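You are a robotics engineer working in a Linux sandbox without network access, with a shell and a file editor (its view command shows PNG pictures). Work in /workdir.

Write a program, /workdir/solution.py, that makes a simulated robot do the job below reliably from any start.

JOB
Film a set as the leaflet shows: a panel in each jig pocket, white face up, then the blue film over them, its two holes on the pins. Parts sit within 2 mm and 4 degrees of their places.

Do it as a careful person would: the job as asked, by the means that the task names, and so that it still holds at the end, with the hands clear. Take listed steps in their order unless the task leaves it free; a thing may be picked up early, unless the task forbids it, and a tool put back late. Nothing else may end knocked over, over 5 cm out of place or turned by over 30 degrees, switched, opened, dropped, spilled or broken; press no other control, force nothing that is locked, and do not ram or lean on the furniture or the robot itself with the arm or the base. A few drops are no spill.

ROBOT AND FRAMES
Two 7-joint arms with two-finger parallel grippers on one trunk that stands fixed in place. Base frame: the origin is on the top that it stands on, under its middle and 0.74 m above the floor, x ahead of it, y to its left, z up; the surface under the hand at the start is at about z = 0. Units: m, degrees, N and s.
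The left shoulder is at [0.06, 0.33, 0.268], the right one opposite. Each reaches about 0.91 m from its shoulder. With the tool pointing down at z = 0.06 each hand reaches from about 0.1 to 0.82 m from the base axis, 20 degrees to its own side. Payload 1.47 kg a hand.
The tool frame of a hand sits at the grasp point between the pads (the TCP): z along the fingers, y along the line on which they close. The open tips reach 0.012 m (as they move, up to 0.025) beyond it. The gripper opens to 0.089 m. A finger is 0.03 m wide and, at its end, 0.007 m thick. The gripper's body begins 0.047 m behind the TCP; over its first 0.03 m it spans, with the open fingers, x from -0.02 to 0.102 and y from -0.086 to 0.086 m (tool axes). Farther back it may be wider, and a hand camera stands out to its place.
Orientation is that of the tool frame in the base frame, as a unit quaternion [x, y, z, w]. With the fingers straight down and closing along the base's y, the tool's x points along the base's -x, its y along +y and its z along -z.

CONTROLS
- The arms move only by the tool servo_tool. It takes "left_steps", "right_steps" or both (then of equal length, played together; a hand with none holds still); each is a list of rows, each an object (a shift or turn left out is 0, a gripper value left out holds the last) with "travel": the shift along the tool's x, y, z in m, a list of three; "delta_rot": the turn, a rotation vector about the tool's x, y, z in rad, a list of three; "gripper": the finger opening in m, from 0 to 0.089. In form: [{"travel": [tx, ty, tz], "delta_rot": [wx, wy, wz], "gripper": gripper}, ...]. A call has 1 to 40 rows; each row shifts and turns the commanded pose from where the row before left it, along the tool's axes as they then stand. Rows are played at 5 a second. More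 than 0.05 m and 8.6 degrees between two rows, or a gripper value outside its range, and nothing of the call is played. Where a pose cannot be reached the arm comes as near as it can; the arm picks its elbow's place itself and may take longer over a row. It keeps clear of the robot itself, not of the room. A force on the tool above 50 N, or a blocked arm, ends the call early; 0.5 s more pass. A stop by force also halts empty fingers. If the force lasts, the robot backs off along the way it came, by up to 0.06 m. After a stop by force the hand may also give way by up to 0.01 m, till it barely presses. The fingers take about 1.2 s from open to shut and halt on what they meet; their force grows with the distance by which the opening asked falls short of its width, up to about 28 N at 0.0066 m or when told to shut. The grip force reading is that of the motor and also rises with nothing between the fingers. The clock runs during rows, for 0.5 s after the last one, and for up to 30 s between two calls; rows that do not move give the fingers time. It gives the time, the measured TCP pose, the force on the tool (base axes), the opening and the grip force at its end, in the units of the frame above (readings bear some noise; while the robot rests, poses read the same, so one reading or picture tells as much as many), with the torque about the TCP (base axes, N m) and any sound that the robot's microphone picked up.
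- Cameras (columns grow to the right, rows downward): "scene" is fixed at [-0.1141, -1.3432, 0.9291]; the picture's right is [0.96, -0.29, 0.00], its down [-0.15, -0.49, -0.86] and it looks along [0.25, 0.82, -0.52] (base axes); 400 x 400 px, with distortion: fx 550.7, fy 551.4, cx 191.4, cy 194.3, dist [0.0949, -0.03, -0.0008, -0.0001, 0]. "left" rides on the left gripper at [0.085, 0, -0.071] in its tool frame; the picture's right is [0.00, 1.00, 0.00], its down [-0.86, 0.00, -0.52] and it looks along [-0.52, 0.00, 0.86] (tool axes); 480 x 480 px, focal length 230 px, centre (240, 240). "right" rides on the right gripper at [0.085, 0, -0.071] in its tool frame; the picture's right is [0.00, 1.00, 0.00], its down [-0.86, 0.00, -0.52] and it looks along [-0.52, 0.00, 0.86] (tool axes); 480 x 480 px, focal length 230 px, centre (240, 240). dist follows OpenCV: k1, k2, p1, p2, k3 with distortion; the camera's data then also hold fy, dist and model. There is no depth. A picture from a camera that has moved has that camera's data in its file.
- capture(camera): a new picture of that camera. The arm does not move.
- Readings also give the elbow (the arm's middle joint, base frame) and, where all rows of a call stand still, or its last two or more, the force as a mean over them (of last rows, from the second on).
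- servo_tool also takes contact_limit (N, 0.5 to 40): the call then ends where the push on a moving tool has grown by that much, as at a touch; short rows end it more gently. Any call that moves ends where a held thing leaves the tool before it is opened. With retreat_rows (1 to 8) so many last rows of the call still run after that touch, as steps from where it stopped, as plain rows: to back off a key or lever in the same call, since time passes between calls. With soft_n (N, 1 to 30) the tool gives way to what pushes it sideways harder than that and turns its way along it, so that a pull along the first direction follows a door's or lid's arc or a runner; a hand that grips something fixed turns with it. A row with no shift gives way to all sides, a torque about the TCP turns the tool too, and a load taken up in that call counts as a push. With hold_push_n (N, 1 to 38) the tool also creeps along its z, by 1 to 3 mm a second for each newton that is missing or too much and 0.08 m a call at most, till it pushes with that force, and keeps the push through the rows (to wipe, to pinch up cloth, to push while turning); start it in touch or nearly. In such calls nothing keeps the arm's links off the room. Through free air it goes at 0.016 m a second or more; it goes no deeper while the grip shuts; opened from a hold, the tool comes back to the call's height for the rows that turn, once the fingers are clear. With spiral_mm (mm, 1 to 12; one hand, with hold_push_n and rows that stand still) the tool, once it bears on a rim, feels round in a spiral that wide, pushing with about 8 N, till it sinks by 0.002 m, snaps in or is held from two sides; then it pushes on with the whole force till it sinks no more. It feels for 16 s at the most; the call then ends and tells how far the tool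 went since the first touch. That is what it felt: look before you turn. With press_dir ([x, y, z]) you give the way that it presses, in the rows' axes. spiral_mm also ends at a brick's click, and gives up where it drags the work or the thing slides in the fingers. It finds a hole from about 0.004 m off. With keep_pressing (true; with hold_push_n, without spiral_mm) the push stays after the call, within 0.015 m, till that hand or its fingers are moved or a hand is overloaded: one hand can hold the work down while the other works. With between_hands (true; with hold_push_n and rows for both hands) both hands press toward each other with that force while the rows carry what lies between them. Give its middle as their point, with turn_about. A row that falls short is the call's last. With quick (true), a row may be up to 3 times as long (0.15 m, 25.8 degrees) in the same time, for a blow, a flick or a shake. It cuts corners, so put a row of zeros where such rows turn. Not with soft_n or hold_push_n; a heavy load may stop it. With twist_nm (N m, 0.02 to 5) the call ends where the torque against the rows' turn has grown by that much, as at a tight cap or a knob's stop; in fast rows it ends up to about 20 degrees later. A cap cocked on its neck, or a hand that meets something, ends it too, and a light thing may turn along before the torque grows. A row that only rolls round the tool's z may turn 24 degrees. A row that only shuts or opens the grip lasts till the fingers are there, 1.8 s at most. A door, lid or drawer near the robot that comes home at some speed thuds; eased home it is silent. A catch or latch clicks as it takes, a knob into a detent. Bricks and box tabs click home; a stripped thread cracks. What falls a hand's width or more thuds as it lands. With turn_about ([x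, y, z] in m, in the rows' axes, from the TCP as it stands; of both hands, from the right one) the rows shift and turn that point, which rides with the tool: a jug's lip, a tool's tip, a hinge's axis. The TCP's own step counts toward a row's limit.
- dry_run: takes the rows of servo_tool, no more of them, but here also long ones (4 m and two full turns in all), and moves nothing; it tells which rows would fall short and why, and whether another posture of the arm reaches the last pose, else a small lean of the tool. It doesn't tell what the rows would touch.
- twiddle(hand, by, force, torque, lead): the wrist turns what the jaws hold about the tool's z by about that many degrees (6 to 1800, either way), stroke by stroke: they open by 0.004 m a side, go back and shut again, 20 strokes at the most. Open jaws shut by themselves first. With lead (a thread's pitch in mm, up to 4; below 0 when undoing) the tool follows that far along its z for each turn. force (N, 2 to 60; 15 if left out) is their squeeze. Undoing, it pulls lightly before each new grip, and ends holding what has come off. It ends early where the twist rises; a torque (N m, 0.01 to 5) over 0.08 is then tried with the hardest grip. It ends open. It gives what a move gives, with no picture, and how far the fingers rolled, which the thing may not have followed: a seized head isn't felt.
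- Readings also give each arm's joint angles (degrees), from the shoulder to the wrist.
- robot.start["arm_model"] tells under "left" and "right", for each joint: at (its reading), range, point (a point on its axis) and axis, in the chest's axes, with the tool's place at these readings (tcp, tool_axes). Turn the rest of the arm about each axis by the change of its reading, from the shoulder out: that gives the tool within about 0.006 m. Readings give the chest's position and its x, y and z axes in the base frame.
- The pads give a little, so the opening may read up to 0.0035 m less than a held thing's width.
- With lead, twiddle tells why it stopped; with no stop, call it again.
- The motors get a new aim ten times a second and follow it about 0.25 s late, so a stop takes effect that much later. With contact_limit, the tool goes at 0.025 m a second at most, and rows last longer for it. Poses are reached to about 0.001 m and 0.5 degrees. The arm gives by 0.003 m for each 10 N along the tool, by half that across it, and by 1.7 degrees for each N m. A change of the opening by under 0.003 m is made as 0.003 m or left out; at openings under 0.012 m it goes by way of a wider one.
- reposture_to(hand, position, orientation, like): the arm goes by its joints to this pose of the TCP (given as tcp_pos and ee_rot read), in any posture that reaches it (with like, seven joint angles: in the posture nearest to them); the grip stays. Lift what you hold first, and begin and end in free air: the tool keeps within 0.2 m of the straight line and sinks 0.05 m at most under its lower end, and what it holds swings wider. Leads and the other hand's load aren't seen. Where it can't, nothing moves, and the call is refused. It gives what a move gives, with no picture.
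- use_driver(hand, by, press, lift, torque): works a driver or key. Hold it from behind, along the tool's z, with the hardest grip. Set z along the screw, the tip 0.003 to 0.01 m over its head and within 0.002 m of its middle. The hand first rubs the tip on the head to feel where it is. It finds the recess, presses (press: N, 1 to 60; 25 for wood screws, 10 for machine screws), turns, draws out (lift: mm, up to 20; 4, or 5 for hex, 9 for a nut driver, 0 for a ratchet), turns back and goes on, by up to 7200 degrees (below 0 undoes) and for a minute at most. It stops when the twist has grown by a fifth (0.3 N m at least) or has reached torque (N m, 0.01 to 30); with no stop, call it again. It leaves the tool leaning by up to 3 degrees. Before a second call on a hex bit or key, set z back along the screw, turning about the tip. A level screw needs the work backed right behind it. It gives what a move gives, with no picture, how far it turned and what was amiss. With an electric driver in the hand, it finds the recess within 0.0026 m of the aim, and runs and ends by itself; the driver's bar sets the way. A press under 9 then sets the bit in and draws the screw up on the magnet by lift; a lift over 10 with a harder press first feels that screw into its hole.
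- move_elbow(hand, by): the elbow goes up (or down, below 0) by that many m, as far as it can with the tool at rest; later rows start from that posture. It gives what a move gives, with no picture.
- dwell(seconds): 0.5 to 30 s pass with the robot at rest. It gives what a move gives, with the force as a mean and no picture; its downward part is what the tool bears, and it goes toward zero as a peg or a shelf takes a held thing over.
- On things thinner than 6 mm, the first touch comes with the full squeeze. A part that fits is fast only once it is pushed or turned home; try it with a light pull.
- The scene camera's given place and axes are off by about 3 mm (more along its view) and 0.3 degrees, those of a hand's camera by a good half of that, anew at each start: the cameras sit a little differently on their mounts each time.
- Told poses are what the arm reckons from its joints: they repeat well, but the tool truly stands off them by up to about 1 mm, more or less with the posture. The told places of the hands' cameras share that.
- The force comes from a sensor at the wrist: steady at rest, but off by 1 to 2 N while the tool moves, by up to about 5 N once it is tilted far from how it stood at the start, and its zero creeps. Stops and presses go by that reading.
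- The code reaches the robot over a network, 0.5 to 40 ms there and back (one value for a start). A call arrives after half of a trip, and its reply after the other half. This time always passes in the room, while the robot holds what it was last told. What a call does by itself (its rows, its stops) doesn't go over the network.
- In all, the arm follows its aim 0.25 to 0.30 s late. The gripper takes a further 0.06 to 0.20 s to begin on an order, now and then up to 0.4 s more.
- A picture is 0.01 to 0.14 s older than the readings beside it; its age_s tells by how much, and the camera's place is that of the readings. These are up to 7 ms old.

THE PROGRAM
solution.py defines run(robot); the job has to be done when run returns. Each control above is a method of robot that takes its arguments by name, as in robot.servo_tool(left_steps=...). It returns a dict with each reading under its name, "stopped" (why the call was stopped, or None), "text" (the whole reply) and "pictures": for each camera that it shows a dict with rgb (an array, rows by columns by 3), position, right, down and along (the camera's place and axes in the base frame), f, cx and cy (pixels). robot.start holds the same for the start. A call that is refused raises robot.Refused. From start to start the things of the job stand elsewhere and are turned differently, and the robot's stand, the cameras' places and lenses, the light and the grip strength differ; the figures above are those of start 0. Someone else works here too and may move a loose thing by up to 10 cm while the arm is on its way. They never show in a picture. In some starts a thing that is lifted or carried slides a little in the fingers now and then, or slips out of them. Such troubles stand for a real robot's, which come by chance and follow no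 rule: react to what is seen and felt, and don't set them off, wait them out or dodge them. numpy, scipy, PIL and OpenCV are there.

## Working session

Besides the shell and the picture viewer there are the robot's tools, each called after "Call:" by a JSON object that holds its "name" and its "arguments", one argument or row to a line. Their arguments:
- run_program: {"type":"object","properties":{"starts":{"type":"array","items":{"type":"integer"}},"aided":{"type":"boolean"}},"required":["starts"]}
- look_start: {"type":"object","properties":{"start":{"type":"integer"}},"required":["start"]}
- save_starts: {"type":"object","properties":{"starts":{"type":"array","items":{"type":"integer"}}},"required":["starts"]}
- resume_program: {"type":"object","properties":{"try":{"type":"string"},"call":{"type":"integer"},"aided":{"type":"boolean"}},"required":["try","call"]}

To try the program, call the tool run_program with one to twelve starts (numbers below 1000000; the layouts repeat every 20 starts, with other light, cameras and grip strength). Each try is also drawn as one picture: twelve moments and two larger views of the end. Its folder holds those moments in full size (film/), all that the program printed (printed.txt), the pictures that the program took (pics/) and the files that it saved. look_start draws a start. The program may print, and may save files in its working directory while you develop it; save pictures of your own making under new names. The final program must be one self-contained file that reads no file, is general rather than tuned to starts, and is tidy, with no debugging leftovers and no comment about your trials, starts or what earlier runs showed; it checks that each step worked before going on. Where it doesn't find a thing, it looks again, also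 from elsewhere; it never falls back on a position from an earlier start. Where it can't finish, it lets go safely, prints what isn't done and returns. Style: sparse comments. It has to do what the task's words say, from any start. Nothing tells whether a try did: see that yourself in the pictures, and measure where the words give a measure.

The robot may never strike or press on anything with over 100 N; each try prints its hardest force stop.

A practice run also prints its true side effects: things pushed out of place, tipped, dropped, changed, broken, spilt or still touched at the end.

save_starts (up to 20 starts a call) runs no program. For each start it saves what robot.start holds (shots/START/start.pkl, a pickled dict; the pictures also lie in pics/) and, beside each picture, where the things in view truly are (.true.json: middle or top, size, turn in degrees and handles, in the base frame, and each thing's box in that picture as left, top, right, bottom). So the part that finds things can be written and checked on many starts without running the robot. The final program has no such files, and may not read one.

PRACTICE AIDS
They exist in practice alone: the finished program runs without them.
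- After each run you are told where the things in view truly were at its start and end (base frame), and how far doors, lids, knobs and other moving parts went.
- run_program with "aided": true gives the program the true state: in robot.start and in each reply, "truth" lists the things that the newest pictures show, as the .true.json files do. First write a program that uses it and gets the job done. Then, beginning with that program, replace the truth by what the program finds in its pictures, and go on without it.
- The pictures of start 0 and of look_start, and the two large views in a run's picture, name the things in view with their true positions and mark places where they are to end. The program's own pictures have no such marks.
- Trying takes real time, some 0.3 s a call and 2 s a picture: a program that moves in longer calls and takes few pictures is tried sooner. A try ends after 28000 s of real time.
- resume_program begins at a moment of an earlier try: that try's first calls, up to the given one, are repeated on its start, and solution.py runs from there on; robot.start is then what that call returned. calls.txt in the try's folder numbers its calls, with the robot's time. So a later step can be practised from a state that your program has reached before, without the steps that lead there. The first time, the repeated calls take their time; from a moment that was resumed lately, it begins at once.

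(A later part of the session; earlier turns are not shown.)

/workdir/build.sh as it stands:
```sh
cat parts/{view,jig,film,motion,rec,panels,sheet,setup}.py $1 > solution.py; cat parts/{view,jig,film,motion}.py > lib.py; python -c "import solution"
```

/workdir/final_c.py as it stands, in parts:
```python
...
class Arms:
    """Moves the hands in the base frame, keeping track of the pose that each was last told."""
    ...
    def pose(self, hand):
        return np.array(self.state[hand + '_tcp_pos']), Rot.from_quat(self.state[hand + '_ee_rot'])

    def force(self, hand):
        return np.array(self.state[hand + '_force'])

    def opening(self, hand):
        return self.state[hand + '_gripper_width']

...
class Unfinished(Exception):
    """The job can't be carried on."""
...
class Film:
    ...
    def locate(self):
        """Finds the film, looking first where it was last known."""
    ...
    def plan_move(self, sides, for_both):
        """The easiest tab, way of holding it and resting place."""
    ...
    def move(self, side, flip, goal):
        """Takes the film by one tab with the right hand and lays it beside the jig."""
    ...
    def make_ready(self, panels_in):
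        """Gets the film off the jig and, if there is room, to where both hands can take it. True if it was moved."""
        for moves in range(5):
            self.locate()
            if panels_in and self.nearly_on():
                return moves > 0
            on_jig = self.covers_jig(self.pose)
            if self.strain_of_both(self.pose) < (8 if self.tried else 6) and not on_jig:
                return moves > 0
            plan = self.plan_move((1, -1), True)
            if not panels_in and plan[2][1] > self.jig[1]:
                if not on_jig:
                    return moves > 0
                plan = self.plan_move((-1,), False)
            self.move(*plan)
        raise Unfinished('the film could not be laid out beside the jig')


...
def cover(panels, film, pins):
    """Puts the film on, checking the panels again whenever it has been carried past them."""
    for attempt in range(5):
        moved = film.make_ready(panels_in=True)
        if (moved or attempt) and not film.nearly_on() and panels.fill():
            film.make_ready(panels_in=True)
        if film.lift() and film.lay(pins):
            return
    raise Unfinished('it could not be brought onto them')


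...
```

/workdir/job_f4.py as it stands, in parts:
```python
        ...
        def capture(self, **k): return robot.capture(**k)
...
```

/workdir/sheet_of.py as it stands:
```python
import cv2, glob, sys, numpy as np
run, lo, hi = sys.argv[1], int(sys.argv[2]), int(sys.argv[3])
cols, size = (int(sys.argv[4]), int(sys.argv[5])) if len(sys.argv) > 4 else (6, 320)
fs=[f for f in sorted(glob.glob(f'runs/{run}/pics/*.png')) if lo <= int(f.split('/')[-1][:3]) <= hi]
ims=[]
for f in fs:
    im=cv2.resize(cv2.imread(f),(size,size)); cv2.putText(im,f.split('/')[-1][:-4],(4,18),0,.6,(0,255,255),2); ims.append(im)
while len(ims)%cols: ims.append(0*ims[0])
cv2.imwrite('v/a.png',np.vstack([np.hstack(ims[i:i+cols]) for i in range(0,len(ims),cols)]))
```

Call:
{"name": "run_program", "arguments": {
  "starts": [108,109,110,111,112,113,114,115,116,117,118,119]
}}

```text
start 108: the program ran to its end; ended at 478 s after 383 calls; force stops 0; side effects: none; picture: runs/106_start108/film.png
truly, at the start (base frame, m): framed light panel middle [0.369, 0.101, 0.014], turned -90.0 degrees; framed light panel middle [0.367, -0.001, 0.014], turned -90.0 degrees; framed light panel middle [0.299, 0.102, 0.014], turned -92.0 degrees; framed light panel middle [0.3, -0.004, 0.014], turned -91.0 degrees; framed light panel middle [0.236, 0.096, 0.014], turned -89.0 degrees; framed light panel middle [0.232, -0.003, 0.014], turned -90.0 degrees; blue tabbed film middle [0.022, -0.554, 0.013], turned 149.0 degrees; filming leaflet middle [0.521, -0.139, 0.133], turned -90.0 degrees
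truly, at the end (base frame, m): blue tabbed film middle [0.3, -0.219, 0.029], turned -90.0 degrees
Done: six panels are seated and the film lies on both pins.

start 109: the program ran to its end; ended at 365 s after 311 calls; force stops 0; side effects: none; picture: runs/106_start109/film.png
truly, at the start (base frame, m): framed light panel middle [0.359, 0.245, 0.014], turned -92.0 degrees; framed light panel middle [0.367, 0.149, 0.014], turned -90.0 degrees; framed light panel middle [0.299, 0.252, 0.014], turned -92.0 degrees; framed light panel middle [0.296, 0.153, 0.014], turned -87.0 degrees; framed light panel middle [0.228, 0.252, 0.014], turned -92.0 degrees; framed light panel middle [0.232, 0.147, 0.014], turned -90.0 degrees; blue tabbed film middle [0.554, -0.449, 0.013], turned -154.0 degrees; filming leaflet middle [0.575, -0.023, 0.133], turned -92.0 degrees
truly, at the end (base frame, m): blue tabbed film middle [0.301, -0.07, 0.028], turned -90.0 degrees
Done: six panels are seated and the film lies on both pins.

start 110: the program ran to its end; ended at 403 s after 328 calls; force stops 0; side effects: none; picture: runs/106_start110/film.png
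truly, at the start (base frame, m): framed light panel middle [0.369, 0.201, 0.014], turned -90.0 degrees; framed light panel middle [0.364, 0.105, 0.014], turned -83.0 degrees; framed light panel middle [0.292, 0.2, 0.014], turned -90.0 degrees; framed light panel middle [0.305, 0.102, 0.014], turned -86.0 degrees; framed light panel middle [0.228, 0.203, 0.014], turned -89.0 degrees; framed light panel middle [0.246, 0.106, 0.014], turned -92.0 degrees; blue tabbed film middle [0.03, -0.561, 0.013], turned -135.0 degrees; filming leaflet middle [0.533, -0.071, 0.133], turned -95.0 degrees
truly, at the end (base frame, m): blue tabbed film middle [0.301, -0.12, 0.028], turned -90.0 degrees
Done: six panels are seated and the film lies on both pins.

start 111: the program ran to its end; ended at 410 s after 331 calls; force stops 0; side effects: none; picture: runs/106_start111/film.png
truly, at the start (base frame, m): framed light panel middle [0.418, 0.351, 0.014], turned -90.0 degrees; framed light panel middle [0.415, 0.253, 0.014], turned -94.0 degrees; framed light panel middle [0.349, 0.353, 0.014], turned -92.0 degrees; framed light panel middle [0.35, 0.246, 0.014], turned -91.0 degrees; framed light panel middle [0.277, 0.343, 0.014], turned -84.0 degrees; framed light panel middle [0.282, 0.247, 0.014], turned -90.0 degrees; blue tabbed film middle [0.56, -0.441, 0.013], turned -44.0 degrees; filming leaflet middle [0.573, 0.041, 0.133], turned -91.0 degrees
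truly, at the end (base frame, m): blue tabbed film middle [0.35, 0.03, 0.028], turned -90.0 degrees
Done: six panels are seated and the film lies on both pins.

start 112: the program ran to its end; ended at 541 s after 436 calls; force stops 0; side effects: none; picture: runs/106_start112/film.png
truly, at the start (base frame, m): framed light panel middle [0.419, 0.151, 0.014], turned -90.0 degrees; framed light panel middle [0.425, 0.051, 0.014], turned -85.0 degrees; framed light panel middle [0.359, 0.145, 0.014], turned -88.0 degrees; framed light panel middle [0.343, 0.047, 0.014], turned -91.0 degrees; framed light panel middle [0.295, 0.147, 0.014], turned -92.0 degrees; framed light panel middle [0.282, 0.047, 0.014], turned -90.0 degrees; blue tabbed film middle [0.166, -0.55, 0.013], turned -71.0 degrees; filming leaflet middle [0.586, -0.151, 0.133], turned -95.0 degrees
truly, at the end (base frame, m): blue tabbed film middle [0.351, -0.17, 0.028], turned -90.0 degrees
Done: six panels are seated and the film lies on both pins.

start 113: the program ran to its end; ended at 412 s after 347 calls; force stops 0; side effects: none; picture: runs/106_start113/film.png
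truly, at the start (base frame, m): framed light panel middle [0.418, 0.351, 0.014], turned -90.0 degrees; framed light panel middle [0.429, 0.25, 0.014], turned -91.0 degrees; framed light panel middle [0.349, 0.353, 0.014], turned -92.0 degrees; framed light panel middle [0.348, 0.253, 0.014], turned -92.0 degrees; framed light panel middle [0.283, 0.352, 0.014], turned -88.0 degrees; framed light panel middle [0.278, 0.255, 0.014], turned -97.0 degrees; blue tabbed film middle [0.222, -0.357, 0.015], turned 95.0 degrees; filming leaflet middle [0.574, 0.012, 0.133], turned -89.0 degrees
truly, at the end (base frame, m): blue tabbed film middle [0.35, 0.03, 0.028], turned -90.0 degrees
Done: six panels are seated and the film lies on both pins.

start 114: the program ran to its end; ended at 759 s after 505 calls; force stops 0; side effects: none; picture: runs/106_start114/film.png
truly, at the start (base frame, m): framed light panel middle [0.319, 0.295, 0.014], turned -86.0 degrees; framed light panel middle [0.317, 0.199, 0.014], turned -90.0 degrees; framed light panel middle [0.253, 0.296, 0.014], turned -91.0 degrees; framed light panel middle [0.255, 0.199, 0.014], turned -86.0 degrees; framed light panel middle [0.19, 0.298, 0.014], turned -90.0 degrees; framed light panel middle [0.185, 0.196, 0.014], turned -91.0 degrees; blue tabbed film middle [0.409, -0.361, 0.016], turned -7.0 degrees; filming leaflet middle [0.487, 0.015, 0.133], turned -91.0 degrees
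truly, at the end (base frame, m): blue tabbed film middle [0.25, -0.019, 0.028], turned -90.0 degrees
Done: six panels are seated and the film lies on both pins.

start 115: the program ran to its end; ended at 239 s after 182 calls; force stops 0; side effects: none; picture: runs/106_start115/film.png
truly, at the start (base frame, m): framed light panel middle [0.419, 0.251, 0.014], turned -90.0 degrees; framed light panel middle [0.415, 0.155, 0.014], turned -88.0 degrees; framed light panel middle [0.349, 0.253, 0.014], turned -92.0 degrees; framed light panel middle [0.349, 0.152, 0.014], turned -95.0 degrees; framed light panel middle [0.283, 0.252, 0.014], turned -88.0 degrees; framed light panel middle [0.288, 0.148, 0.014], turned -90.0 degrees; blue tabbed film middle [0.465, -0.599, 0.013], turned -2.0 degrees; filming leaflet middle [0.596, -0.095, 0.133], turned -89.0 degrees
truly, at the end (base frame, m): framed light panel middle [0.419, 0.251, 0.014], turned -90.0 degrees; framed light panel middle [0.415, 0.155, 0.014], turned -88.0 degrees; framed light panel middle [0.349, 0.253, 0.014], turned -92.0 degrees; framed light panel middle [0.349, 0.152, 0.014], turned -95.0 degrees; framed light panel middle [0.283, 0.252, 0.014], turned -88.0 degrees; framed light panel middle [0.288, 0.148, 0.014], turned -90.0 degrees; blue tabbed film middle [0.356, -0.332, 0.019], turned -114.0 degrees
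Not done: the panels are not all seated and the film is not on the pins (the film could not be laid out beside the jig).

start 116: the program ran to its end; ended at 371 s after 324 calls; force stops 0; side effects: none; picture: runs/106_start116/film.png
truly, at the start (base frame, m): framed light panel middle [0.428, 0.351, 0.014], turned -88.0 degrees; framed light panel middle [0.417, 0.249, 0.014], turned -90.0 degrees; framed light panel middle [0.361, 0.348, 0.014], turned -99.0 degrees; framed light panel middle [0.35, 0.246, 0.014], turned -91.0 degrees; framed light panel middle [0.276, 0.349, 0.014], turned -81.0 degrees; framed light panel middle [0.293, 0.248, 0.014], turned -85.0 degrees; blue tabbed film middle [0.436, -0.498, 0.013], turned -160.0 degrees; filming leaflet middle [0.606, -0.019, 0.133], turned -88.0 degrees
truly, at the end (base frame, m): blue tabbed film middle [0.35, 0.03, 0.028], turned -90.0 degrees
Done: six panels are seated and the film lies on both pins.

start 117: the program ran to its end; ended at 467 s after 337 calls; force stops 0; side effects: none; picture: runs/106_start117/film.png
truly, at the start (base frame, m): framed light panel middle [0.36, 0.196, 0.014], turned -85.0 degrees; framed light panel middle [0.373, 0.1, 0.014], turned -87.0 degrees; framed light panel middle [0.299, 0.202, 0.014], turned -92.0 degrees; framed light panel middle [0.3, 0.096, 0.014], turned -91.0 degrees; framed light panel middle [0.239, 0.198, 0.014], turned -92.0 degrees; framed light panel middle [0.233, 0.101, 0.014], turned -90.0 degrees; blue tabbed film middle [0.021, -0.545, 0.013], turned 133.0 degrees; filming leaflet middle [0.551, -0.078, 0.133], turned -85.0 degrees
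truly, at the end (base frame, m): framed light panel middle [0.244, -0.166, 0.014], turned -90.0 degrees; framed light panel middle [0.356, -0.073, 0.014], turned -90.0 degrees; framed light panel middle [0.3, -0.166, 0.014], turned -90.0 degrees; framed light panel middle [0.356, -0.166, 0.014], turned -90.0 degrees; framed light panel middle [0.244, -0.073, 0.014], turned -90.0 degrees; framed light panel middle [0.3, -0.074, 0.014], turned -90.0 degrees; blue tabbed film middle [0.288, 0.132, 0.019], turned 78.0 degrees
Not done: the film is not on the pins (the film could not be laid out beside the jig).

start 118: the program ran to its end; ended at 454 s after 371 calls; force stops 0; side effects: none; picture: runs/106_start118/film.png
truly, at the start (base frame, m): framed light panel middle [0.414, 0.145, 0.014], turned -87.0 degrees; framed light panel middle [0.429, 0.047, 0.014], turned -92.0 degrees; framed light panel middle [0.349, 0.153, 0.014], turned -92.0 degrees; framed light panel middle [0.35, 0.046, 0.014], turned -91.0 degrees; framed light panel middle [0.293, 0.153, 0.014], turned -90.0 degrees; framed light panel middle [0.289, 0.047, 0.014], turned -88.0 degrees; blue tabbed film middle [0.145, -0.473, 0.016], turned 2.0 degrees; filming leaflet middle [0.581, -0.099, 0.133], turned -88.0 degrees
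truly, at the end (base frame, m): blue tabbed film middle [0.351, -0.169, 0.028], turned -90.0 degrees
Done: six panels are seated and the film lies on both pins.

start 119: the program ran to its end; ended at 393 s after 313 calls; force stops 0; side effects: none; picture: runs/106_start119/film.png
truly, at the start (base frame, m): framed light panel middle [0.328, 0.244, 0.014], turned -88.0 degrees; framed light panel middle [0.317, 0.149, 0.014], turned -90.0 degrees; framed light panel middle [0.249, 0.252, 0.014], turned -92.0 degrees; framed light panel middle [0.261, 0.154, 0.014], turned -93.0 degrees; framed light panel middle [0.186, 0.246, 0.014], turned -93.0 degrees; framed light panel middle [0.176, 0.148, 0.014], turned -82.0 degrees; blue tabbed film middle [-0.013, -0.539, 0.013], turned -34.0 degrees; filming leaflet middle [0.488, -0.019, 0.133], turned -86.0 degrees
truly, at the end (base frame, m): blue tabbed film middle [0.25, -0.07, 0.028], turned -90.0 degrees
Done: six panels are seated and the film lies on both pins.
```

```bash
cd /workdir && head -5 runs/106_start115/calls.txt; for s in 115 117 114 112; do echo == $s; grep -niE "stop|left the|refus" runs/106_start$s/calls.txt | cut -c1-170; done; python sheet_of.py 106_start115 12 200 6 320
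```

```text
1 1.0 s servo_tool
2 4.1 s servo_tool
3 5.3 s move_elbow
4 8.5 s servo_tool
5 9.9 s move_elbow
== 115
== 117
== 114
== 112
```

View /workdir/v/a.png

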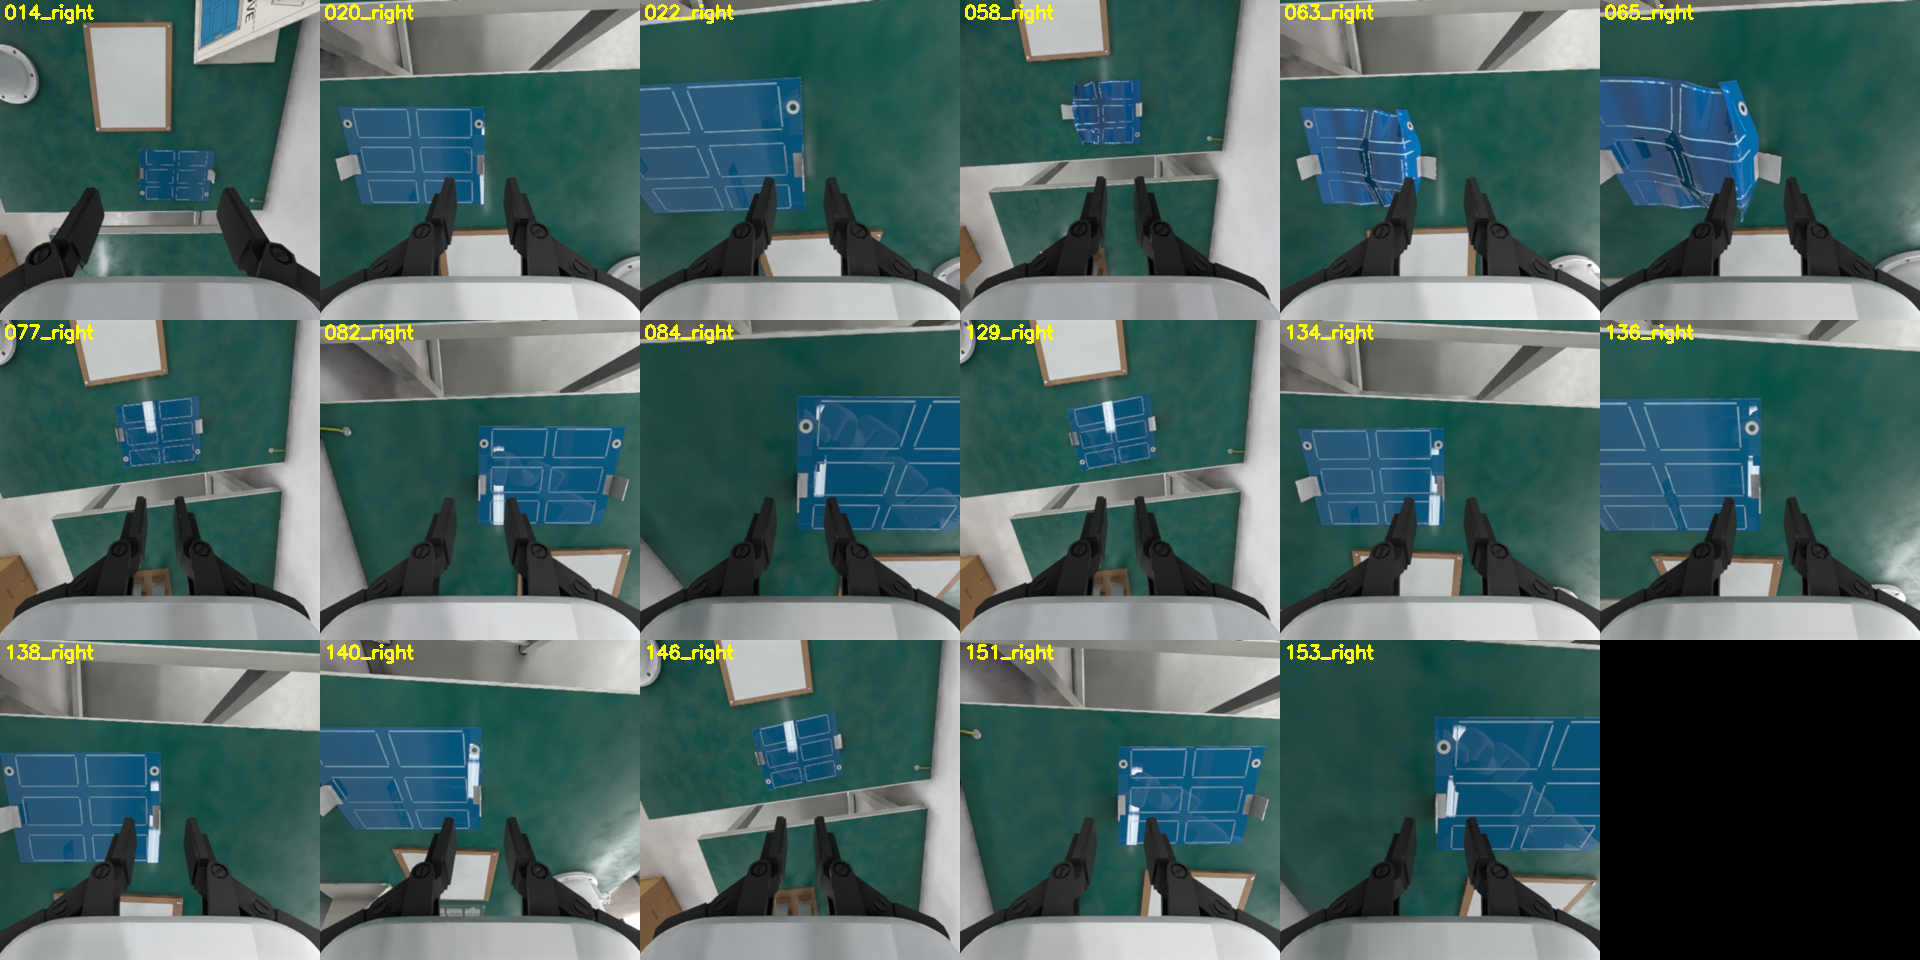

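```bash
cd /workdir && ls runs/106_start117/pics | grep png | tr '\n' ' '; python sheet_of.py 106_start117 125 400 6 320
```

```text
000_left.png 000_right.png 000_scene.png 010_left.png 015_right.png 018_right.png 020_right.png 023_right.png 026_right.png 032_left.png 035_left.png 038_left.png 042_left.png 044_left.png 049_left.png 056_left.png 060_left.png 065_left.png 067_left.png 075_left.png 079_left.png 084_left.png 089_left.png 096_left.png 101_left.png 106_left.png 110_left.png 116_left.png 123_left.png 127_left.png 132_left.png 137_left.png 143_left.png 146_left.png 150_left.png 155_left.png 162_left.png 165_left.png 169_left.png 172_left.png 178_right.png 182_right.png 185_right.png 222_right.png 227_right.png 229_right.png 274_left.png 280_right.png 282_right.png 297_left.png 303_right.png 305_right.png 317_left.png 324_right.png 326_right.png 
```

View /workdir/v/a.png

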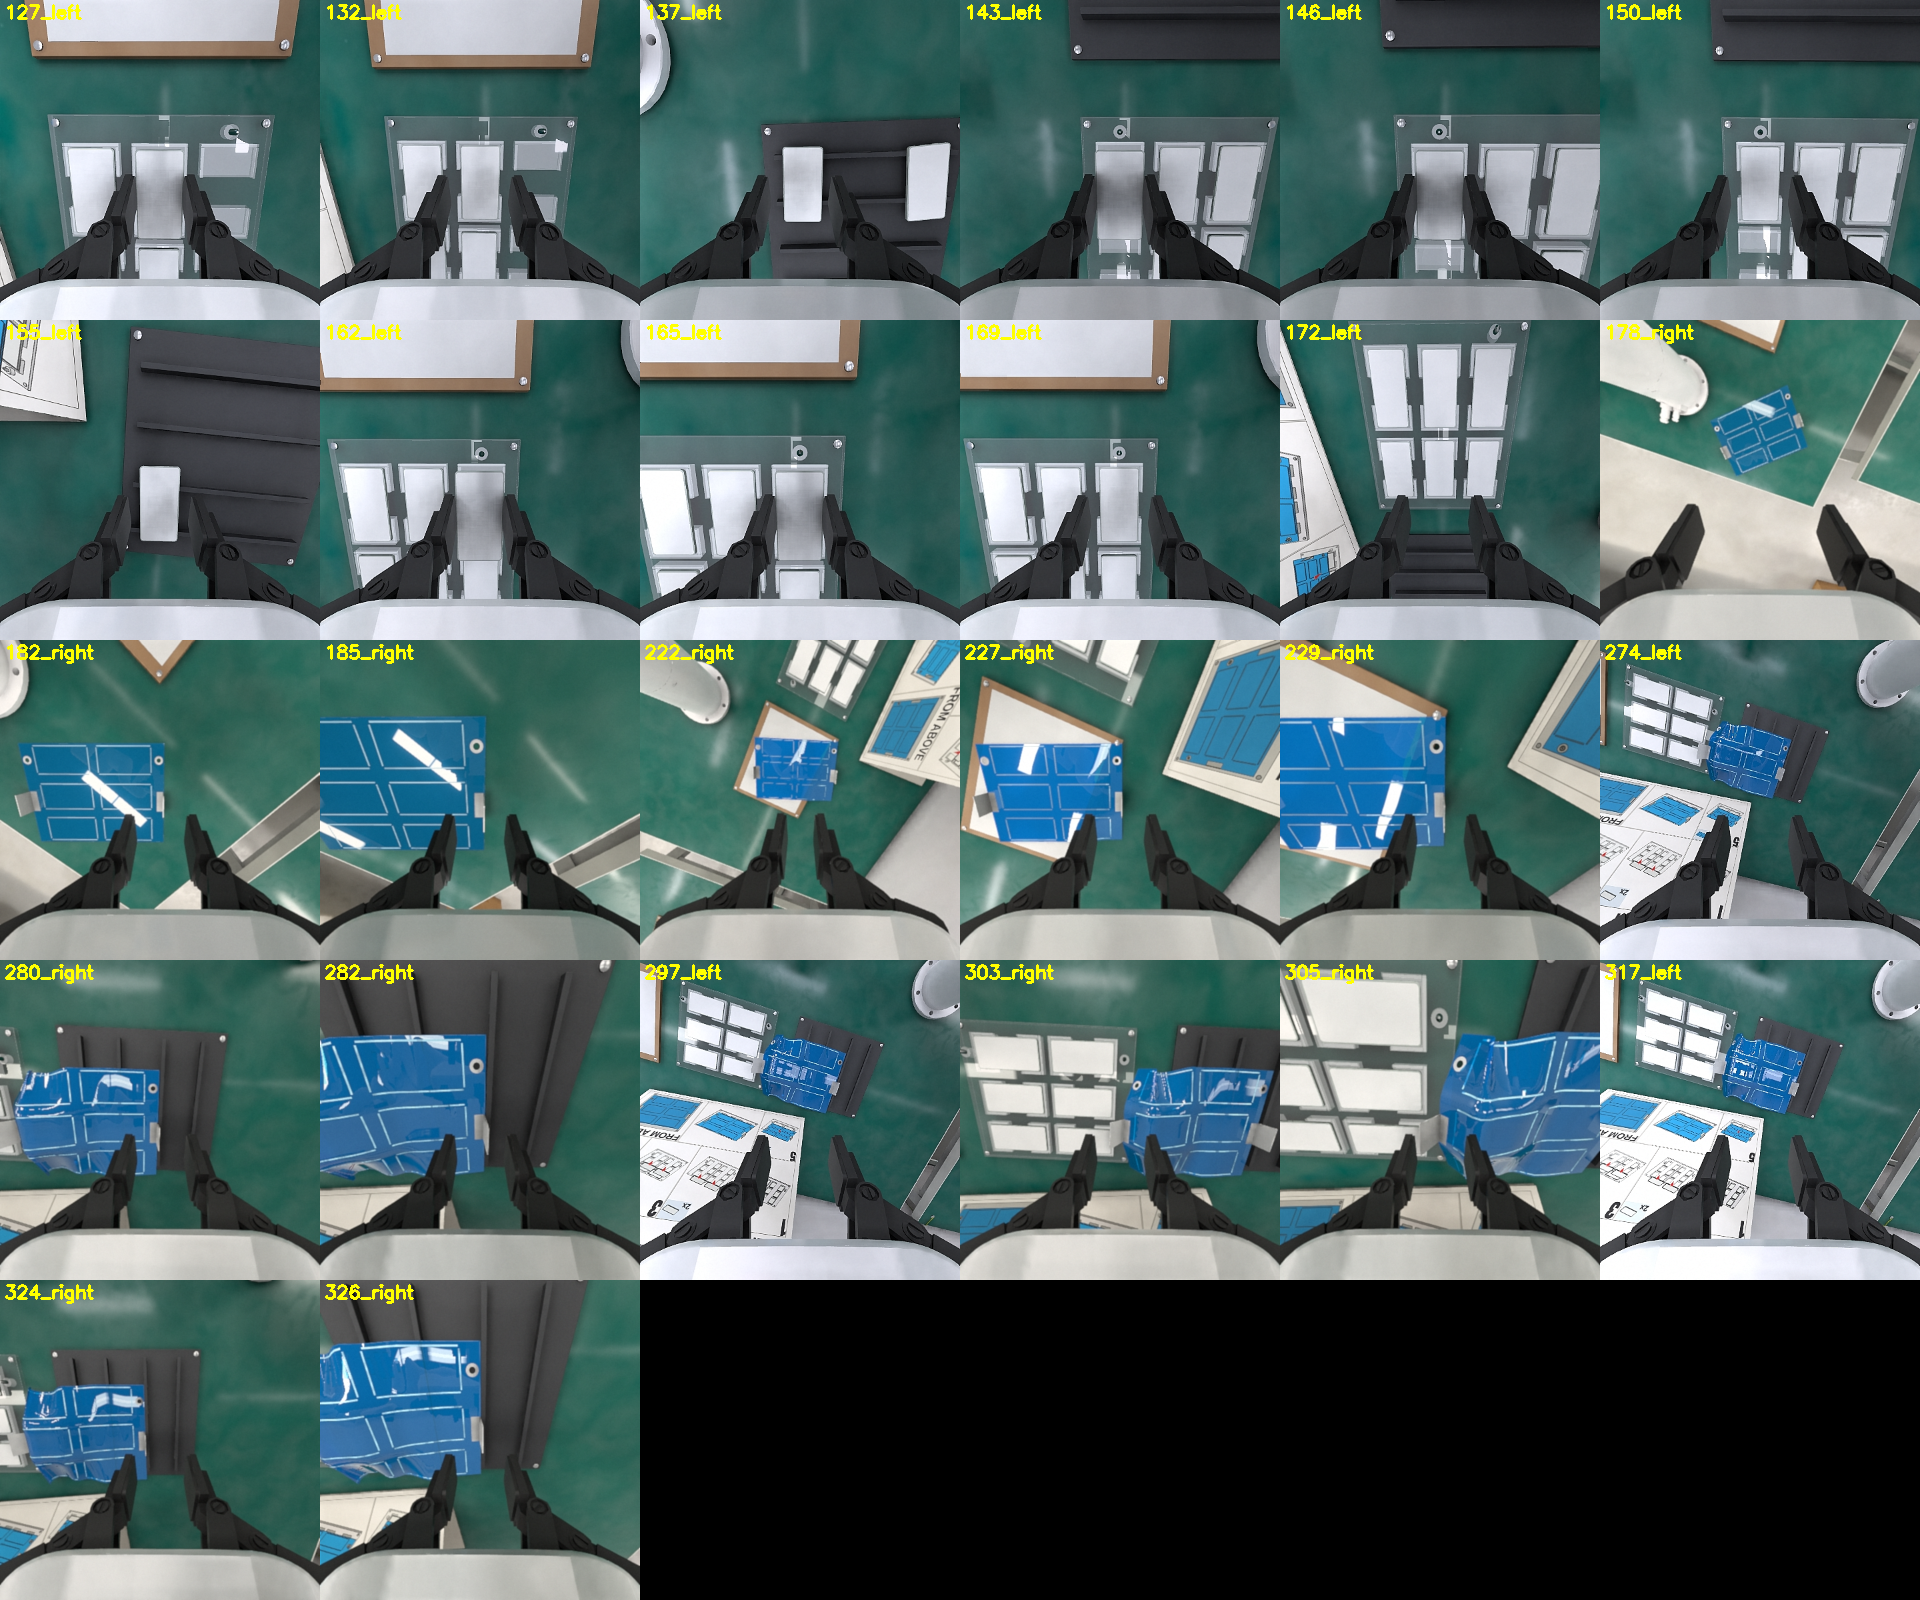

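```bash
cd /workdir && sed -n '226,337p' runs/106_start117/calls.txt | awk '{printf "%s:%s:%s ", $1,$2,substr($4,1,3)}'; echo; ls runs/106_start117/film; cat > job_m2.py <<'E'


def truth(robot, label):
    r = robot.capture(camera='scene')
    t = r.get('truth')
    t = t['things'] if isinstance(t, dict) and 'things' in t else t
    log('   ', label, [(np.array(x['centre']) * 1000).round().tolist() + [x['yaw']] + (np.array(x['foot_top_z']) * 1000).round().tolist() for x in t if 'film' in x['name'] and 'leaf' not in x['name']])


def run(robot):
    arms = Arms(robot)
    print(mm(arms.pose('right')[0]), arms.opening('right'), arms.force('right'), robot.start['stopped'], robot.start['text'][:300])
    truth(robot, 'now')
E
bash build.sh job_m2.py
```

```text
226:292.6:ser 227:293.3:ser 228:294.1:ser 229:294.8:ser 230:295.5:ser 231:296.2:ser 232:296.9:ser 233:297.7:ser 234:303.4:ser 235:304.8:ser 236:306.1:ser 237:310.4:ser 238:311.3:mov 239:314.4:ser 240:314.4:cap 241:318.0:ser 242:319.1:mov 243:320.4:ser 244:325.0:ser 245:326.7:ser 246:326.7:cap 247:328.0:ser 248:328.0:cap 249:328.9:ser 250:331.6:ser 251:332.3:ser 252:338.0:ser 253:338.8:ser 254:339.7:ser 255:341.1:ser 256:342.4:ser 257:343.5:ser 258:348.2:ser 259:349.0:mov 260:353.2:ser 261:353.2:cap 262:357.6:ser 263:358.7:mov 264:360.1:ser 265:364.4:ser 266:366.9:ser 267:366.9:cap 268:368.1:ser 269:368.1:cap 270:368.9:ser 271:371.6:ser 272:372.3:ser 273:373.9:ser 274:375.4:ser 275:376.7:ser 276:377.6:ser 277:381.2:ser 278:382.0:mov 279:385.5:ser 280:385.5:cap 281:389.4:ser 282:390.5:mov 283:391.8:ser 284:396.7:ser 285:398.4:ser 286:398.4:cap 287:399.6:ser 288:399.6:cap 289:400.6:ser 290:403.3:ser 291:404.0:ser 292:409.8:ser 293:410.5:ser 294:411.2:ser 295:411.9:ser 296:412.6:ser 297:413.4:ser 298:414.1:ser 299:415.6:ser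 300:416.5:ser 301:417.3:ser 302:418.2:ser 303:419.1:ser 304:420.0:ser 305:420.7:ser 306:421.4:ser 307:422.1:ser 308:423.0:ser 309:423.9:ser 310:424.8:ser 311:425.5:ser 312:426.4:ser 313:427.2:ser 314:428.1:ser 315:429.0:ser 316:430.7:ser 317:439.2:ser 318:442.4:ser 319:443.7:ser 320:447.8:ser 321:448.6:ser 322:449.4:ser 323:450.1:ser 324:450.9:ser 325:451.6:ser 326:452.3:ser 327:453.1:ser 328:453.8:ser 329:454.5:ser 330:455.2:ser 331:455.9:ser 332:456.7:ser 333:458.0:ser 334:460.1:ser 335:461.0:ser 336:465.7:ser 337:467.2:mov 
00_0s.png
01_28s.png
02_59s.png
03_76s.png
04_99s.png
05_132s.png
06_168s.png
07_216s.png
08_268s.png
09_314s.png
10_397s.png
11_467s.png
```

```bash
cd /workdir && cat parts/panels.py
```

```text
class Unfinished(Exception):
    """The job can't be carried on."""


Grip = namedtuple('Grip', 'hand yaw pitch width cost')
# Tilted, so that only the fingers' corners dip: they fit the gap in a pocket's side.
SIDE_GRIPS = [Grip(hand, yaw, pitch, PANEL_WIDTH, cost)
              for hand, yaw, pitch, cost in (('left', 90, 20, 0), ('left', -90, 20, 0.5), ('left', -90, 40, 2),
                                             ('right', -90, 20, 3), ('right', 90, 20, 4))]
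# Only for fetching a panel from a place that no side grip reaches.
END_GRIPS = [Grip(hand, yaw, 45, PANEL_LENGTH, 6) for hand in SIDE for yaw in (0, 180)]


def grip_on(panel, grip):
    rot = attitude(panel) * down(grip.yaw, grip.pitch)
    corner = place(panel, turn(grip.yaw).apply([0.00024 * (45 - grip.pitch), 0, -0.0065]))
    return corner - rot.apply([-0.015, 0, tip_reach(grip.width)]), rot


def tool_for(pose, held):
    rot = attitude(pose) * attitude(held).inv()
    return pose[:3] - rot.apply(held[:3]), rot


def sits_in(panel, jig, pocket, slack=1.0):
    if panel is None:
        return False
    off = attitude(jig).inv().apply(panel[:3] - place(jig, pocket))
    errors = np.abs([*off[:2], wrap(panel[3] - jig[3], 180), *panel[4:]])
    return (errors < slack * np.array([0.0012, 0.0013, 1.2, 2.0, 1.3])).all()


class Panels:
    """Puts a panel into each pocket, the far row first."""

    def __init__(self, arms, jig):
        self.arms, self.jig = arms, jig
        self.seated = [False] * len(POCKETS)
        self.misses = []

    def fill(self):
        """Ends with all panels seen seated. True if there was any to put in."""
        loose = []
        for turns in range(24):
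            loose = loose or self.survey()
            if all(self.seated):
                return turns > 0
            if not loose:
                break
            index = self.seated.index(False)
            pocket = np.append(place(self.jig, POCKETS[index]), self.jig[3])
            pick, grip = self.choose(loose, pocket)
            panel = loose.pop(pick)
            held = self.take(panel, grip)
            if held is None:
                self.misses.append((panel, grip))
            elif grip in END_GRIPS:
                lean = attitude(panel[:4]) * turn(grip.yaw)
                self.set_down(grip, held, np.append(panel[:3] + lean.apply([0.08, 0, 0]), panel[3]))
            elif self.carry(grip, held, pocket):
                self.seated[index] = self.seat(grip, held, POCKETS[index])
            else:
                self.misses += [(panel, grip)] * self.holds(grip)
                self.set_down(grip, held, panel[:4])
            if not self.seated[index] or all(self.seated):
                loose = []
        raise Unfinished(f'{self.seated.count(False)} of the pockets could not be filled')

    def choose(self, loose, pocket):
        """Which panel to take for a pocket, and how. Those lying on the jig come first."""
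        def cost(panel, grip):
            ends = [panel[:4]] + [pocket] * (grip in SIDE_GRIPS)
            missed = sum(other == grip and np.linalg.norm(where[:2] - panel[:2]) < 0.02 for where, other in self.misses)
            return grip.cost + 3 * missed + sum(self.arms.strain(grip.hand, *grip_on(pose, grip)) for pose in ends)

        def order(pick):
            distance = np.linalg.norm((loose[pick][:2] - pocket[:2]) * [2, 1])
            return distance + (grips[pick] in END_GRIPS) - 2 * (np.abs(loose[pick][:2] - self.jig[:2]).max() < 0.15)

        grips = [min(SIDE_GRIPS + END_GRIPS, key=lambda grip: cost(panel, grip)) for panel in loose]
        pick = min(range(len(loose)), key=order)
        log('choose', mm(loose[pick][:4]).round(), grips[pick], [round(float(cost(loose[pick], g)), 1) for g in SIDE_GRIPS + END_GRIPS])
        return pick, grips[pick]

    def survey(self):
        """Checks that the seated panels are still in, and gives the poses of the others."""
        arms = self.arms
        arms.make_room('left', down(90), 0.08)
        view = arms.look_down('left', self.jig, 0.21, 90, 10)
        jig = self.seen_jig(view)
        fits = [fit_panel(view, np.append(place(jig, pocket), jig[3])) for pocket in POCKETS]
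        self.seated = [done and sits_in(fit, jig, pocket, 2.2) for done, fit, pocket in zip(self.seated, fits, POCKETS)]
        taken = [fit for fit, done in zip(fits, self.seated) if done]
        loose = []

        def note(panels):
            for panel in panels:
                if panel is not None and all(np.linalg.norm(panel[:2] - other[:2]) > 0.015 for other in taken + loose):
                    loose.append(panel)

        note(fits + spot_panels(view, jig, (0.14, 0.16)))
        for offset, yaw in (((0, 0.26), 90), ((0, 0.12), 45), ((0, 0.38), 90), ((-0.1, 0.1), 135), ((0, -0.12), 90)):
            if len(taken) + len(loose) >= len(POCKETS):
                break
            spot = self.jig[:2] + offset
            note(spot_panels(arms.look_down('left', spot, 0.39, yaw), spot, (0.24, 0.24)))
        log('seated', self.seated, [mm(p[:4]).round() for p in loose])
        return loose

    def seen_jig(self, view, hidden=None):
        fit = fit_jig(view, self.jig, hidden=hidden)
        return fit if fit is not None and np.linalg.norm(fit[:2] - self.jig[:2]) < 0.003 else self.jig

    def holds(self, grip):
        return bool(abs(self.arms.opening(grip.hand) - grip.width) < 0.0025 and self.arms.squeezes(grip.hand))

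    def let_go(self, grip):
        self.arms.grip({grip.hand: grip.width + 0.009})
        self.arms.shift(grip.hand, UP * 0.028, 0.015)

    def take(self, panel, grip):
        """Lifts a panel. Gives its pose in the tool's frame, or None."""
        arms, hand = self.arms, grip.hand
        arms.make_room(hand, grip_on(panel, grip)[1], 0.06)
        if abs(arms.opening(hand) - grip.width - 0.009) > 0.003:
            arms.grip({hand: grip.width + 0.009})
        for _ in range(3):
            position, rot = grip_on(panel[:4], grip)
            position[2] = max(position[2], 0.037) + 0.026
            if arms.aim[hand][0][2] > 0.12:
                arms.swing(hand, np.append(position[:2], arms.aim[hand][0][2]), rot)
            arms.go(hand, position, rot)
            view = arms.look(hand)
            close = [p for p in spot_panels(view, panel, (0.07, 0.08)) if np.linalg.norm(p[:2] - panel[:2]) < 0.025]
            fits = (fit_panel(view, guess, firm=0.05) for guess in [panel] + close)
            fit = next((fit for fit in fits if fit is not None), None)
            log('panel', mm(panel), '->', mm(fit))
            if fit is None or not arms.reached(hand, position):
                return None
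            fit[3] = panel[3] + wrap(fit[3] - panel[3], 180)
            steady = np.linalg.norm(fit[:3] - panel[:3]) < 0.007 and abs(fit[3] - panel[3]) < 5
            panel = fit if np.abs(fit[4:]).max() > 2.5 else fit[:4]
            if steady:
                break
        position, rot = grip_on(panel, grip)
        arms.go(hand, position + UP * 0.011, rot)
        if arms.reached(hand, position + UP * 0.011):
            arms.go(hand, position, rot, 0.001, contact_limit=2.5)
        log('  down', mm(arms.pose(hand)[0] - position), arms.force(hand))
        if np.linalg.norm(arms.pose(hand)[0] - position) < 0.0055:
            arms.grip({hand: grip.width - 0.004})
        if not self.holds(grip):
            self.let_go(grip)
            return None
        position, rot = arms.pose(hand)
        held = pose_of(rot.inv().apply(panel[:3] - position), rot.inv() * attitude(panel))
        arms.shift(hand, UP * (max(0.042, panel[2] + 0.012) - panel[2]), 0.012)
        return held

    def carry(self, grip, held, pose):
        """Brings the held panel over a pose. True if it got there."""
        position, rot = tool_for(pose, held)
        self.arms.swing(grip.hand, position + UP * 0.027, rot)
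        if not self.holds(grip): both('  LOST')
        return self.holds(grip) and self.arms.reached(grip.hand, position + UP * 0.027)

    def set_down(self, grip, held, pose):
        if self.holds(grip):
            self.carry(grip, held, pose)
        if self.holds(grip):
            self.arms.shift(grip.hand, -UP * 0.045, 0.002, contact_limit=2.0)
        self.let_go(grip)

    def seat(self, grip, held, pocket):
        """Centres the held panel over a pocket, lowers it till it touches and lets go. True if it then sits."""
        arms, jig, hand = self.arms, self.jig, grip.hand
        for height in (0.027, 0.006, 0.006, 0.006):
            position, rot = tool_for(np.append(place(jig, pocket), jig[3]), held)
            if height < 0.01:
                arms.settle({hand: (position + UP * height, rot)}, 0.0005, 4)
            if not self.holds(grip):
                both('  LOST')
                self.let_go(grip)
                return False
            view = arms.look(hand)
            panel = fit_panel(view, pose_of(view.tcp + view.rot.apply(held[:3]), view.rot * attitude(held)), firm=0.3)
            if panel is None:
                both('  no fit in hand')
                continue
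            hidden = view.outline(place(panel, box_corners((-0.022, 0.022), (-0.042, 0.042), (0, -0.003))))
            jig = self.seen_jig(view, hidden)
            held = pose_of(view.rot.inv().apply(panel[:3] - view.tcp), view.rot.inv() * attitude(panel))
            off = panel[:2] - place(jig, pocket)[:2]
            log('  held', mm(held), 'off', mm(off), panel[3:] , 'jig', mm(jig))
            if height < 0.01 and np.abs(off).max() < 0.0007 and abs(panel[3] - jig[3]) < 0.7:
                break
        arms.go(hand, position - UP * 0.003, rot, 0.0005, contact_limit=2.0)
        log('  touch', mm(arms.pose(hand)[0] - position))
        self.let_go(grip)
        if self.sees_seated(hand, pocket):
            return True
        arms.shift(hand, UP * 0.012 + turn(grip.yaw).apply([0.02, 0, 0]))
        return self.sees_seated(hand, pocket)

    def sees_seated(self, hand, pocket):
        view = self.arms.look(hand)
        jig = self.seen_jig(view)
        panel = fit_panel(view, np.append(place(jig, pocket), jig[3]))
        log('  placed', None if panel is None else (mm(panel[:3] - place(jig, pocket)), panel[3:]), sits_in(panel, jig, pocket))
        return sits_in(panel, jig, pocket)
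```

```bash
cd /workdir && cat parts/film.py
```

```text
# The film: it has the jig's axes when it lies right, with a tab and a hole at each end.
FILM = (0.080, 0.106)
HOLE = np.array([-0.056, 0.098, 0.0])
RING = 0.006
GLARE = 235
FLAP = np.array([0.008, -0.0055, 0.0])  # from a tab's foot to the middle of its grey flap on the film


def end_of(film, side):
    return np.append(place(film, [0, side * FILM[1], 0]), film[3])


def spot_film(views, middle, half):
    """Rough pose of the film, up to half a turn, and how well its shape matches. Glare moves between views."""
    best = (-1, None)
    grid = Grid((middle[0], middle[1], 0.005, 0), (half, half), 0.004)
    seen = [view.sample(view.free, grid.points) > 0.99 for view in views]
    blue = np.max([view.sample(view.blue, grid.points) * free for view, free in zip(views, seen)], axis=0)
    u, v = np.meshgrid(*[np.arange(-38, 39) * 0.004] * 2, indexing='ij')
    for yaw in range(-90, 90, 4):
        cos, sin = np.cos(np.radians(yaw)), np.sin(np.radians(yaw))
        out = np.maximum(np.abs(cos * u + sin * v) - FILM[0], np.abs(cos * v - sin * u) - FILM[1])
        template = np.where(out < 0, 1.0, -1.0 * (out < 0.02)) / (out < 0).sum()
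        score = cv2.filter2D(blue, -1, template, borderType=cv2.BORDER_CONSTANT)
        row, col = np.unravel_index(score.argmax(), score.shape)
        if score[row, col] > best[0]:
            best = (score[row, col], np.append(grid.at(row, col), yaw))
    return best


def fit_outline(views, pose, points, normals, reaches, firm):
    """Fits points of the film's rim to the ends of the blue. Gives the pose and which points agree with it."""
    given, pose = pose[2], np.array(pose, float)
    for reach in reaches:
        outward = attitude(pose).apply(normals)
        edges = [find_edges(view, view.blue, place(pose, points), outward, reach, 0.3) for view in views]

        def errors(q):
            return [((view.project(place(q, points)) - pixels) * across).sum(axis=1) * good
                    for view, (good, pixels, across) in zip(views, edges)]

        pose = least_squares(lambda q: np.append(errors(q), (q[2] - given) * 1000 * firm), pose,
                             loss='soft_l1' if reach > 0.007 else 'cauchy', x_scale=[0.001, 0.001, 0.001, 1]).x
    return pose, np.any([good & (np.abs(error) < 2.5) for error, (good, _, _) in zip(errors(pose), edges)], axis=0)


def fit_end(views, end, side):
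    """Pose of the foot of one tab, from the film's rim around it, or None."""
    points, normals = rectangle_edges(*FILM, 0.006, 0.003)
    points[:, 1] -= side * FILM[1]
    keep = (np.abs(points[:, 1]) < 0.06) & (np.abs(points[:, 0]) > 0.022)
    pose, agree = fit_outline(views, end, points[keep], normals[keep], (0.009, 0.005), 0.3)
    shares = [agree[normals[keep] @ way > 0.5].mean() for way in ([0, side, 0], [1, 0, 0], [-1, 0, 0])]
    return pose if shares[0] > 0.35 and max(shares[1:]) > 0.35 else None


def spot_flap(view, middle, yaw, side):
    """Where near a point a tab's grey flap makes a notch in the blue, or None."""
    u, v = np.meshgrid(np.arange(-44, 45) * 0.0005, np.arange(-20, 21) * 0.0005 * side, indexing='ij')
    band = (v > -0.0055) & (v < 0.002)
    grid = Grid((*middle, yaw), (0.047, 0.04), 0.0005)
    film = view.sample(np.maximum(view.blue, (view.grey > GLARE) | (view.free < 1)), grid.points)
    flap, *around = [cv2.filter2D(film, -1, part / part.sum())[44:-44, 20:-20]
                     for part in (band & (np.abs(u) < 0.016), band & (u >= 0.016), band & (u <= -0.016), v <= -0.0055)]
    score = (np.mean(around, axis=0) + np.min(around, axis=0)) / 2 - flap
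    row, col = np.unravel_index(score.argmax(), score.shape)
    return grid.at(row + 44, col + 20) if score[row, col] > 0.5 else None


def fit_flap(views, end, side):
    """Corrects a tab's foot by crossing the lines of sight to its flap, and tells if two views agree on it."""
    middle = place(end, FLAP * [1, side, 1])
    for _ in range(3):
        spots = [(view, spot_flap(view, middle, end[3], side)) for view in views]
        sights = [(view, (spot - view.pos) / np.linalg.norm(spot - view.pos))
                  for view, spot in spots if spot is not None][-2:]
        if not sights:
            return end, False
        across = [np.eye(3) - np.outer(ray, ray) for _, ray in sights]
        eyes = [plane @ view.pos for plane, (view, _) in zip(across, sights)]
        middle = np.linalg.solve(sum(across) + 1e-5 * np.eye(3), sum(eyes) + 1e-5 * middle)
    agree = len(sights) == 2 and np.linalg.norm(across[0] @ middle - eyes[0]) < 0.002
    last = sights[-1][0]
    foot = last.on_plane(last.project(middle), max(middle[2], 0.001)) - turn(end[3]).apply(FLAP * [1, side, 1])
    plausible = np.linalg.norm(foot - end[:3]) < 0.04 and foot[2] < 0.045
    return (np.append(foot, end[3]), agree) if plausible else (end, False)


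def ring_tones(view, centre, half):
    """Places near a point and, for a ring at each, the tones of its hole, of its six sectors and of their surround."""
    grid = Grid((*centre, 0), (half + 0.01, half + 0.01), 0.0005)
    image = view.sample(np.log(view.grey + 20), grid.points)
    u, v = np.meshgrid(*[np.arange(-20, 21) * 0.0005] * 2, indexing='ij')
    radius, sector = np.hypot(u, v), (np.arctan2(v, u) // (np.pi / 3)) % 6
    seen = view.sample(view.free, grid.points)[20:-20, 20:-20] > 0.99

    def tone(mask):
        return cv2.filter2D(image, -1, mask / mask.sum())[20:-20, 20:-20] * seen

    ring, around = [np.array([tone((radius > low) & (radius < high) & (sector == k)) for k in range(6)])
                    for low, high in ((0.0035, 0.0055), (0.0068, 0.009))]
    return grid.points[20:-20, 20:-20], tone(radius < 0.0025), ring, around


def ring_contrast(view, centre):
    """How well a pale ring near a point stands out from blue all round it."""
    _, _, ring, around = ring_tones(view, centre, 0.009)
    return np.sort(ring - around, axis=0)[:3].mean(axis=0).max()


def read_film(views, rough):
    """The film's pose, with its holes' side told apart, or None."""
    film, agree = fit_outline(views, rough, *rectangle_edges(*FILM, 0.008, 0.005), (0.016, 0.008, 0.005), 0.3)
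    turns = [film + [0, 0, 0, yaw] for yaw in (0, 180)]
    scores = [sum(max(ring_contrast(view, place(pose, HOLE * [1, side, 1])) for view in views) for side in (1, -1))
              for pose in turns]
    if agree.mean() < 0.4 or abs(scores[0] - scores[1]) < 0.15:
        return None
    film[3] = wrap(turns[int(scores[1] > scores[0])][3])
    return film


def fit_ring(view, centre):
    """Middle of the pale ring round a hole, its depth judged by its width; or None. Glare beside it is paler still."""
    places, hole, tones, around = ring_tones(view, centre, 0.014)
    open_tones = np.sort(tones, axis=0)[2:]  # a pin can hide two sectors
    score = np.minimum(open_tones[0] - hole, 0.5) + 0.5 * (tones - around).mean(axis=0) - np.ptp(open_tones, axis=0)
    if score.max() < 0.4:
        return None
    angles = np.radians(np.arange(0, 360, 10))
    normals = np.stack([np.cos(angles), np.sin(angles), 0 * angles], axis=1)
    ring = np.append(places.reshape(-1, 3)[score.argmax()], 0.0)

    def rim(q):
        return q[:3] + RING * normals * [1 - q[3], 1, 1]

    for reach in (0.002, 0.0015):
        good, pixels, across = find_edges(view, view.grey, rim(ring), normals, reach, 15)
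        glare, glare_pixels, _ = find_edges(view, -view.grey, rim(ring), normals, reach, 12)
        good, pixels[glare] = good | glare, glare_pixels[glare]
        if good.sum() < 23:
            return None
        fit = least_squares(lambda q: np.append(((view.project(rim(q)) - pixels) * across).sum(axis=1)[good],
                                                (q[2] - centre[2]) * 20),
                            ring, loss='cauchy', f_scale=0.3, x_scale=[0.001, 0.001, 0.001, 0.1])
        ring = fit.x
    return ring[:3] if np.median(np.abs(fit.fun)) < 0.22 and -0.08 < ring[3] < 0.12 else None
```

```bash
cd /workdir && python - <<'E'
s=open('parts/sheet.py').read()
old="""        for moves in range(5):
            self.locate()
"""
new="""        for moves in itertools.count():
            self.locate()
"""
assert old in s
s=s.replace(old,new)
old="""                plan = self.plan_move((-1,), False)
            self.move(*plan)
        raise Unfinished('the film could not be laid out beside the jig')"""
new="""                plan = self.plan_move((-1,), False)
            if moves == 10:
                raise Unfinished('the film could not be laid out beside the jig')
            self.move(*plan)"""
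assert old in s
s=s.replace(old,new)
open('parts/sheet.py','w').write(s)
s=open('parts/setup.py').read()
assert "for attempt in range(5):" in s
open('parts/setup.py','w').write(s.replace("for attempt in range(5):","for attempt in range(10):"))
E
python clean.py && cp solution.py final_d.py && diff final_c.py final_d.py
```

```text
unused {'__init__', '_', 'run'}
1319 lines; []
leftovers []
1220c1220
<         for moves in range(5):
---
>         for moves in itertools.count():
1231a1232,1233
>             if moves == 10:
>                 raise Unfinished('the film could not be laid out beside the jig')
1233d1234
<         raise Unfinished('the film could not be laid out beside the jig')
1294c1295
<     for attempt in range(5):
---
>     for attempt in range(10):
```

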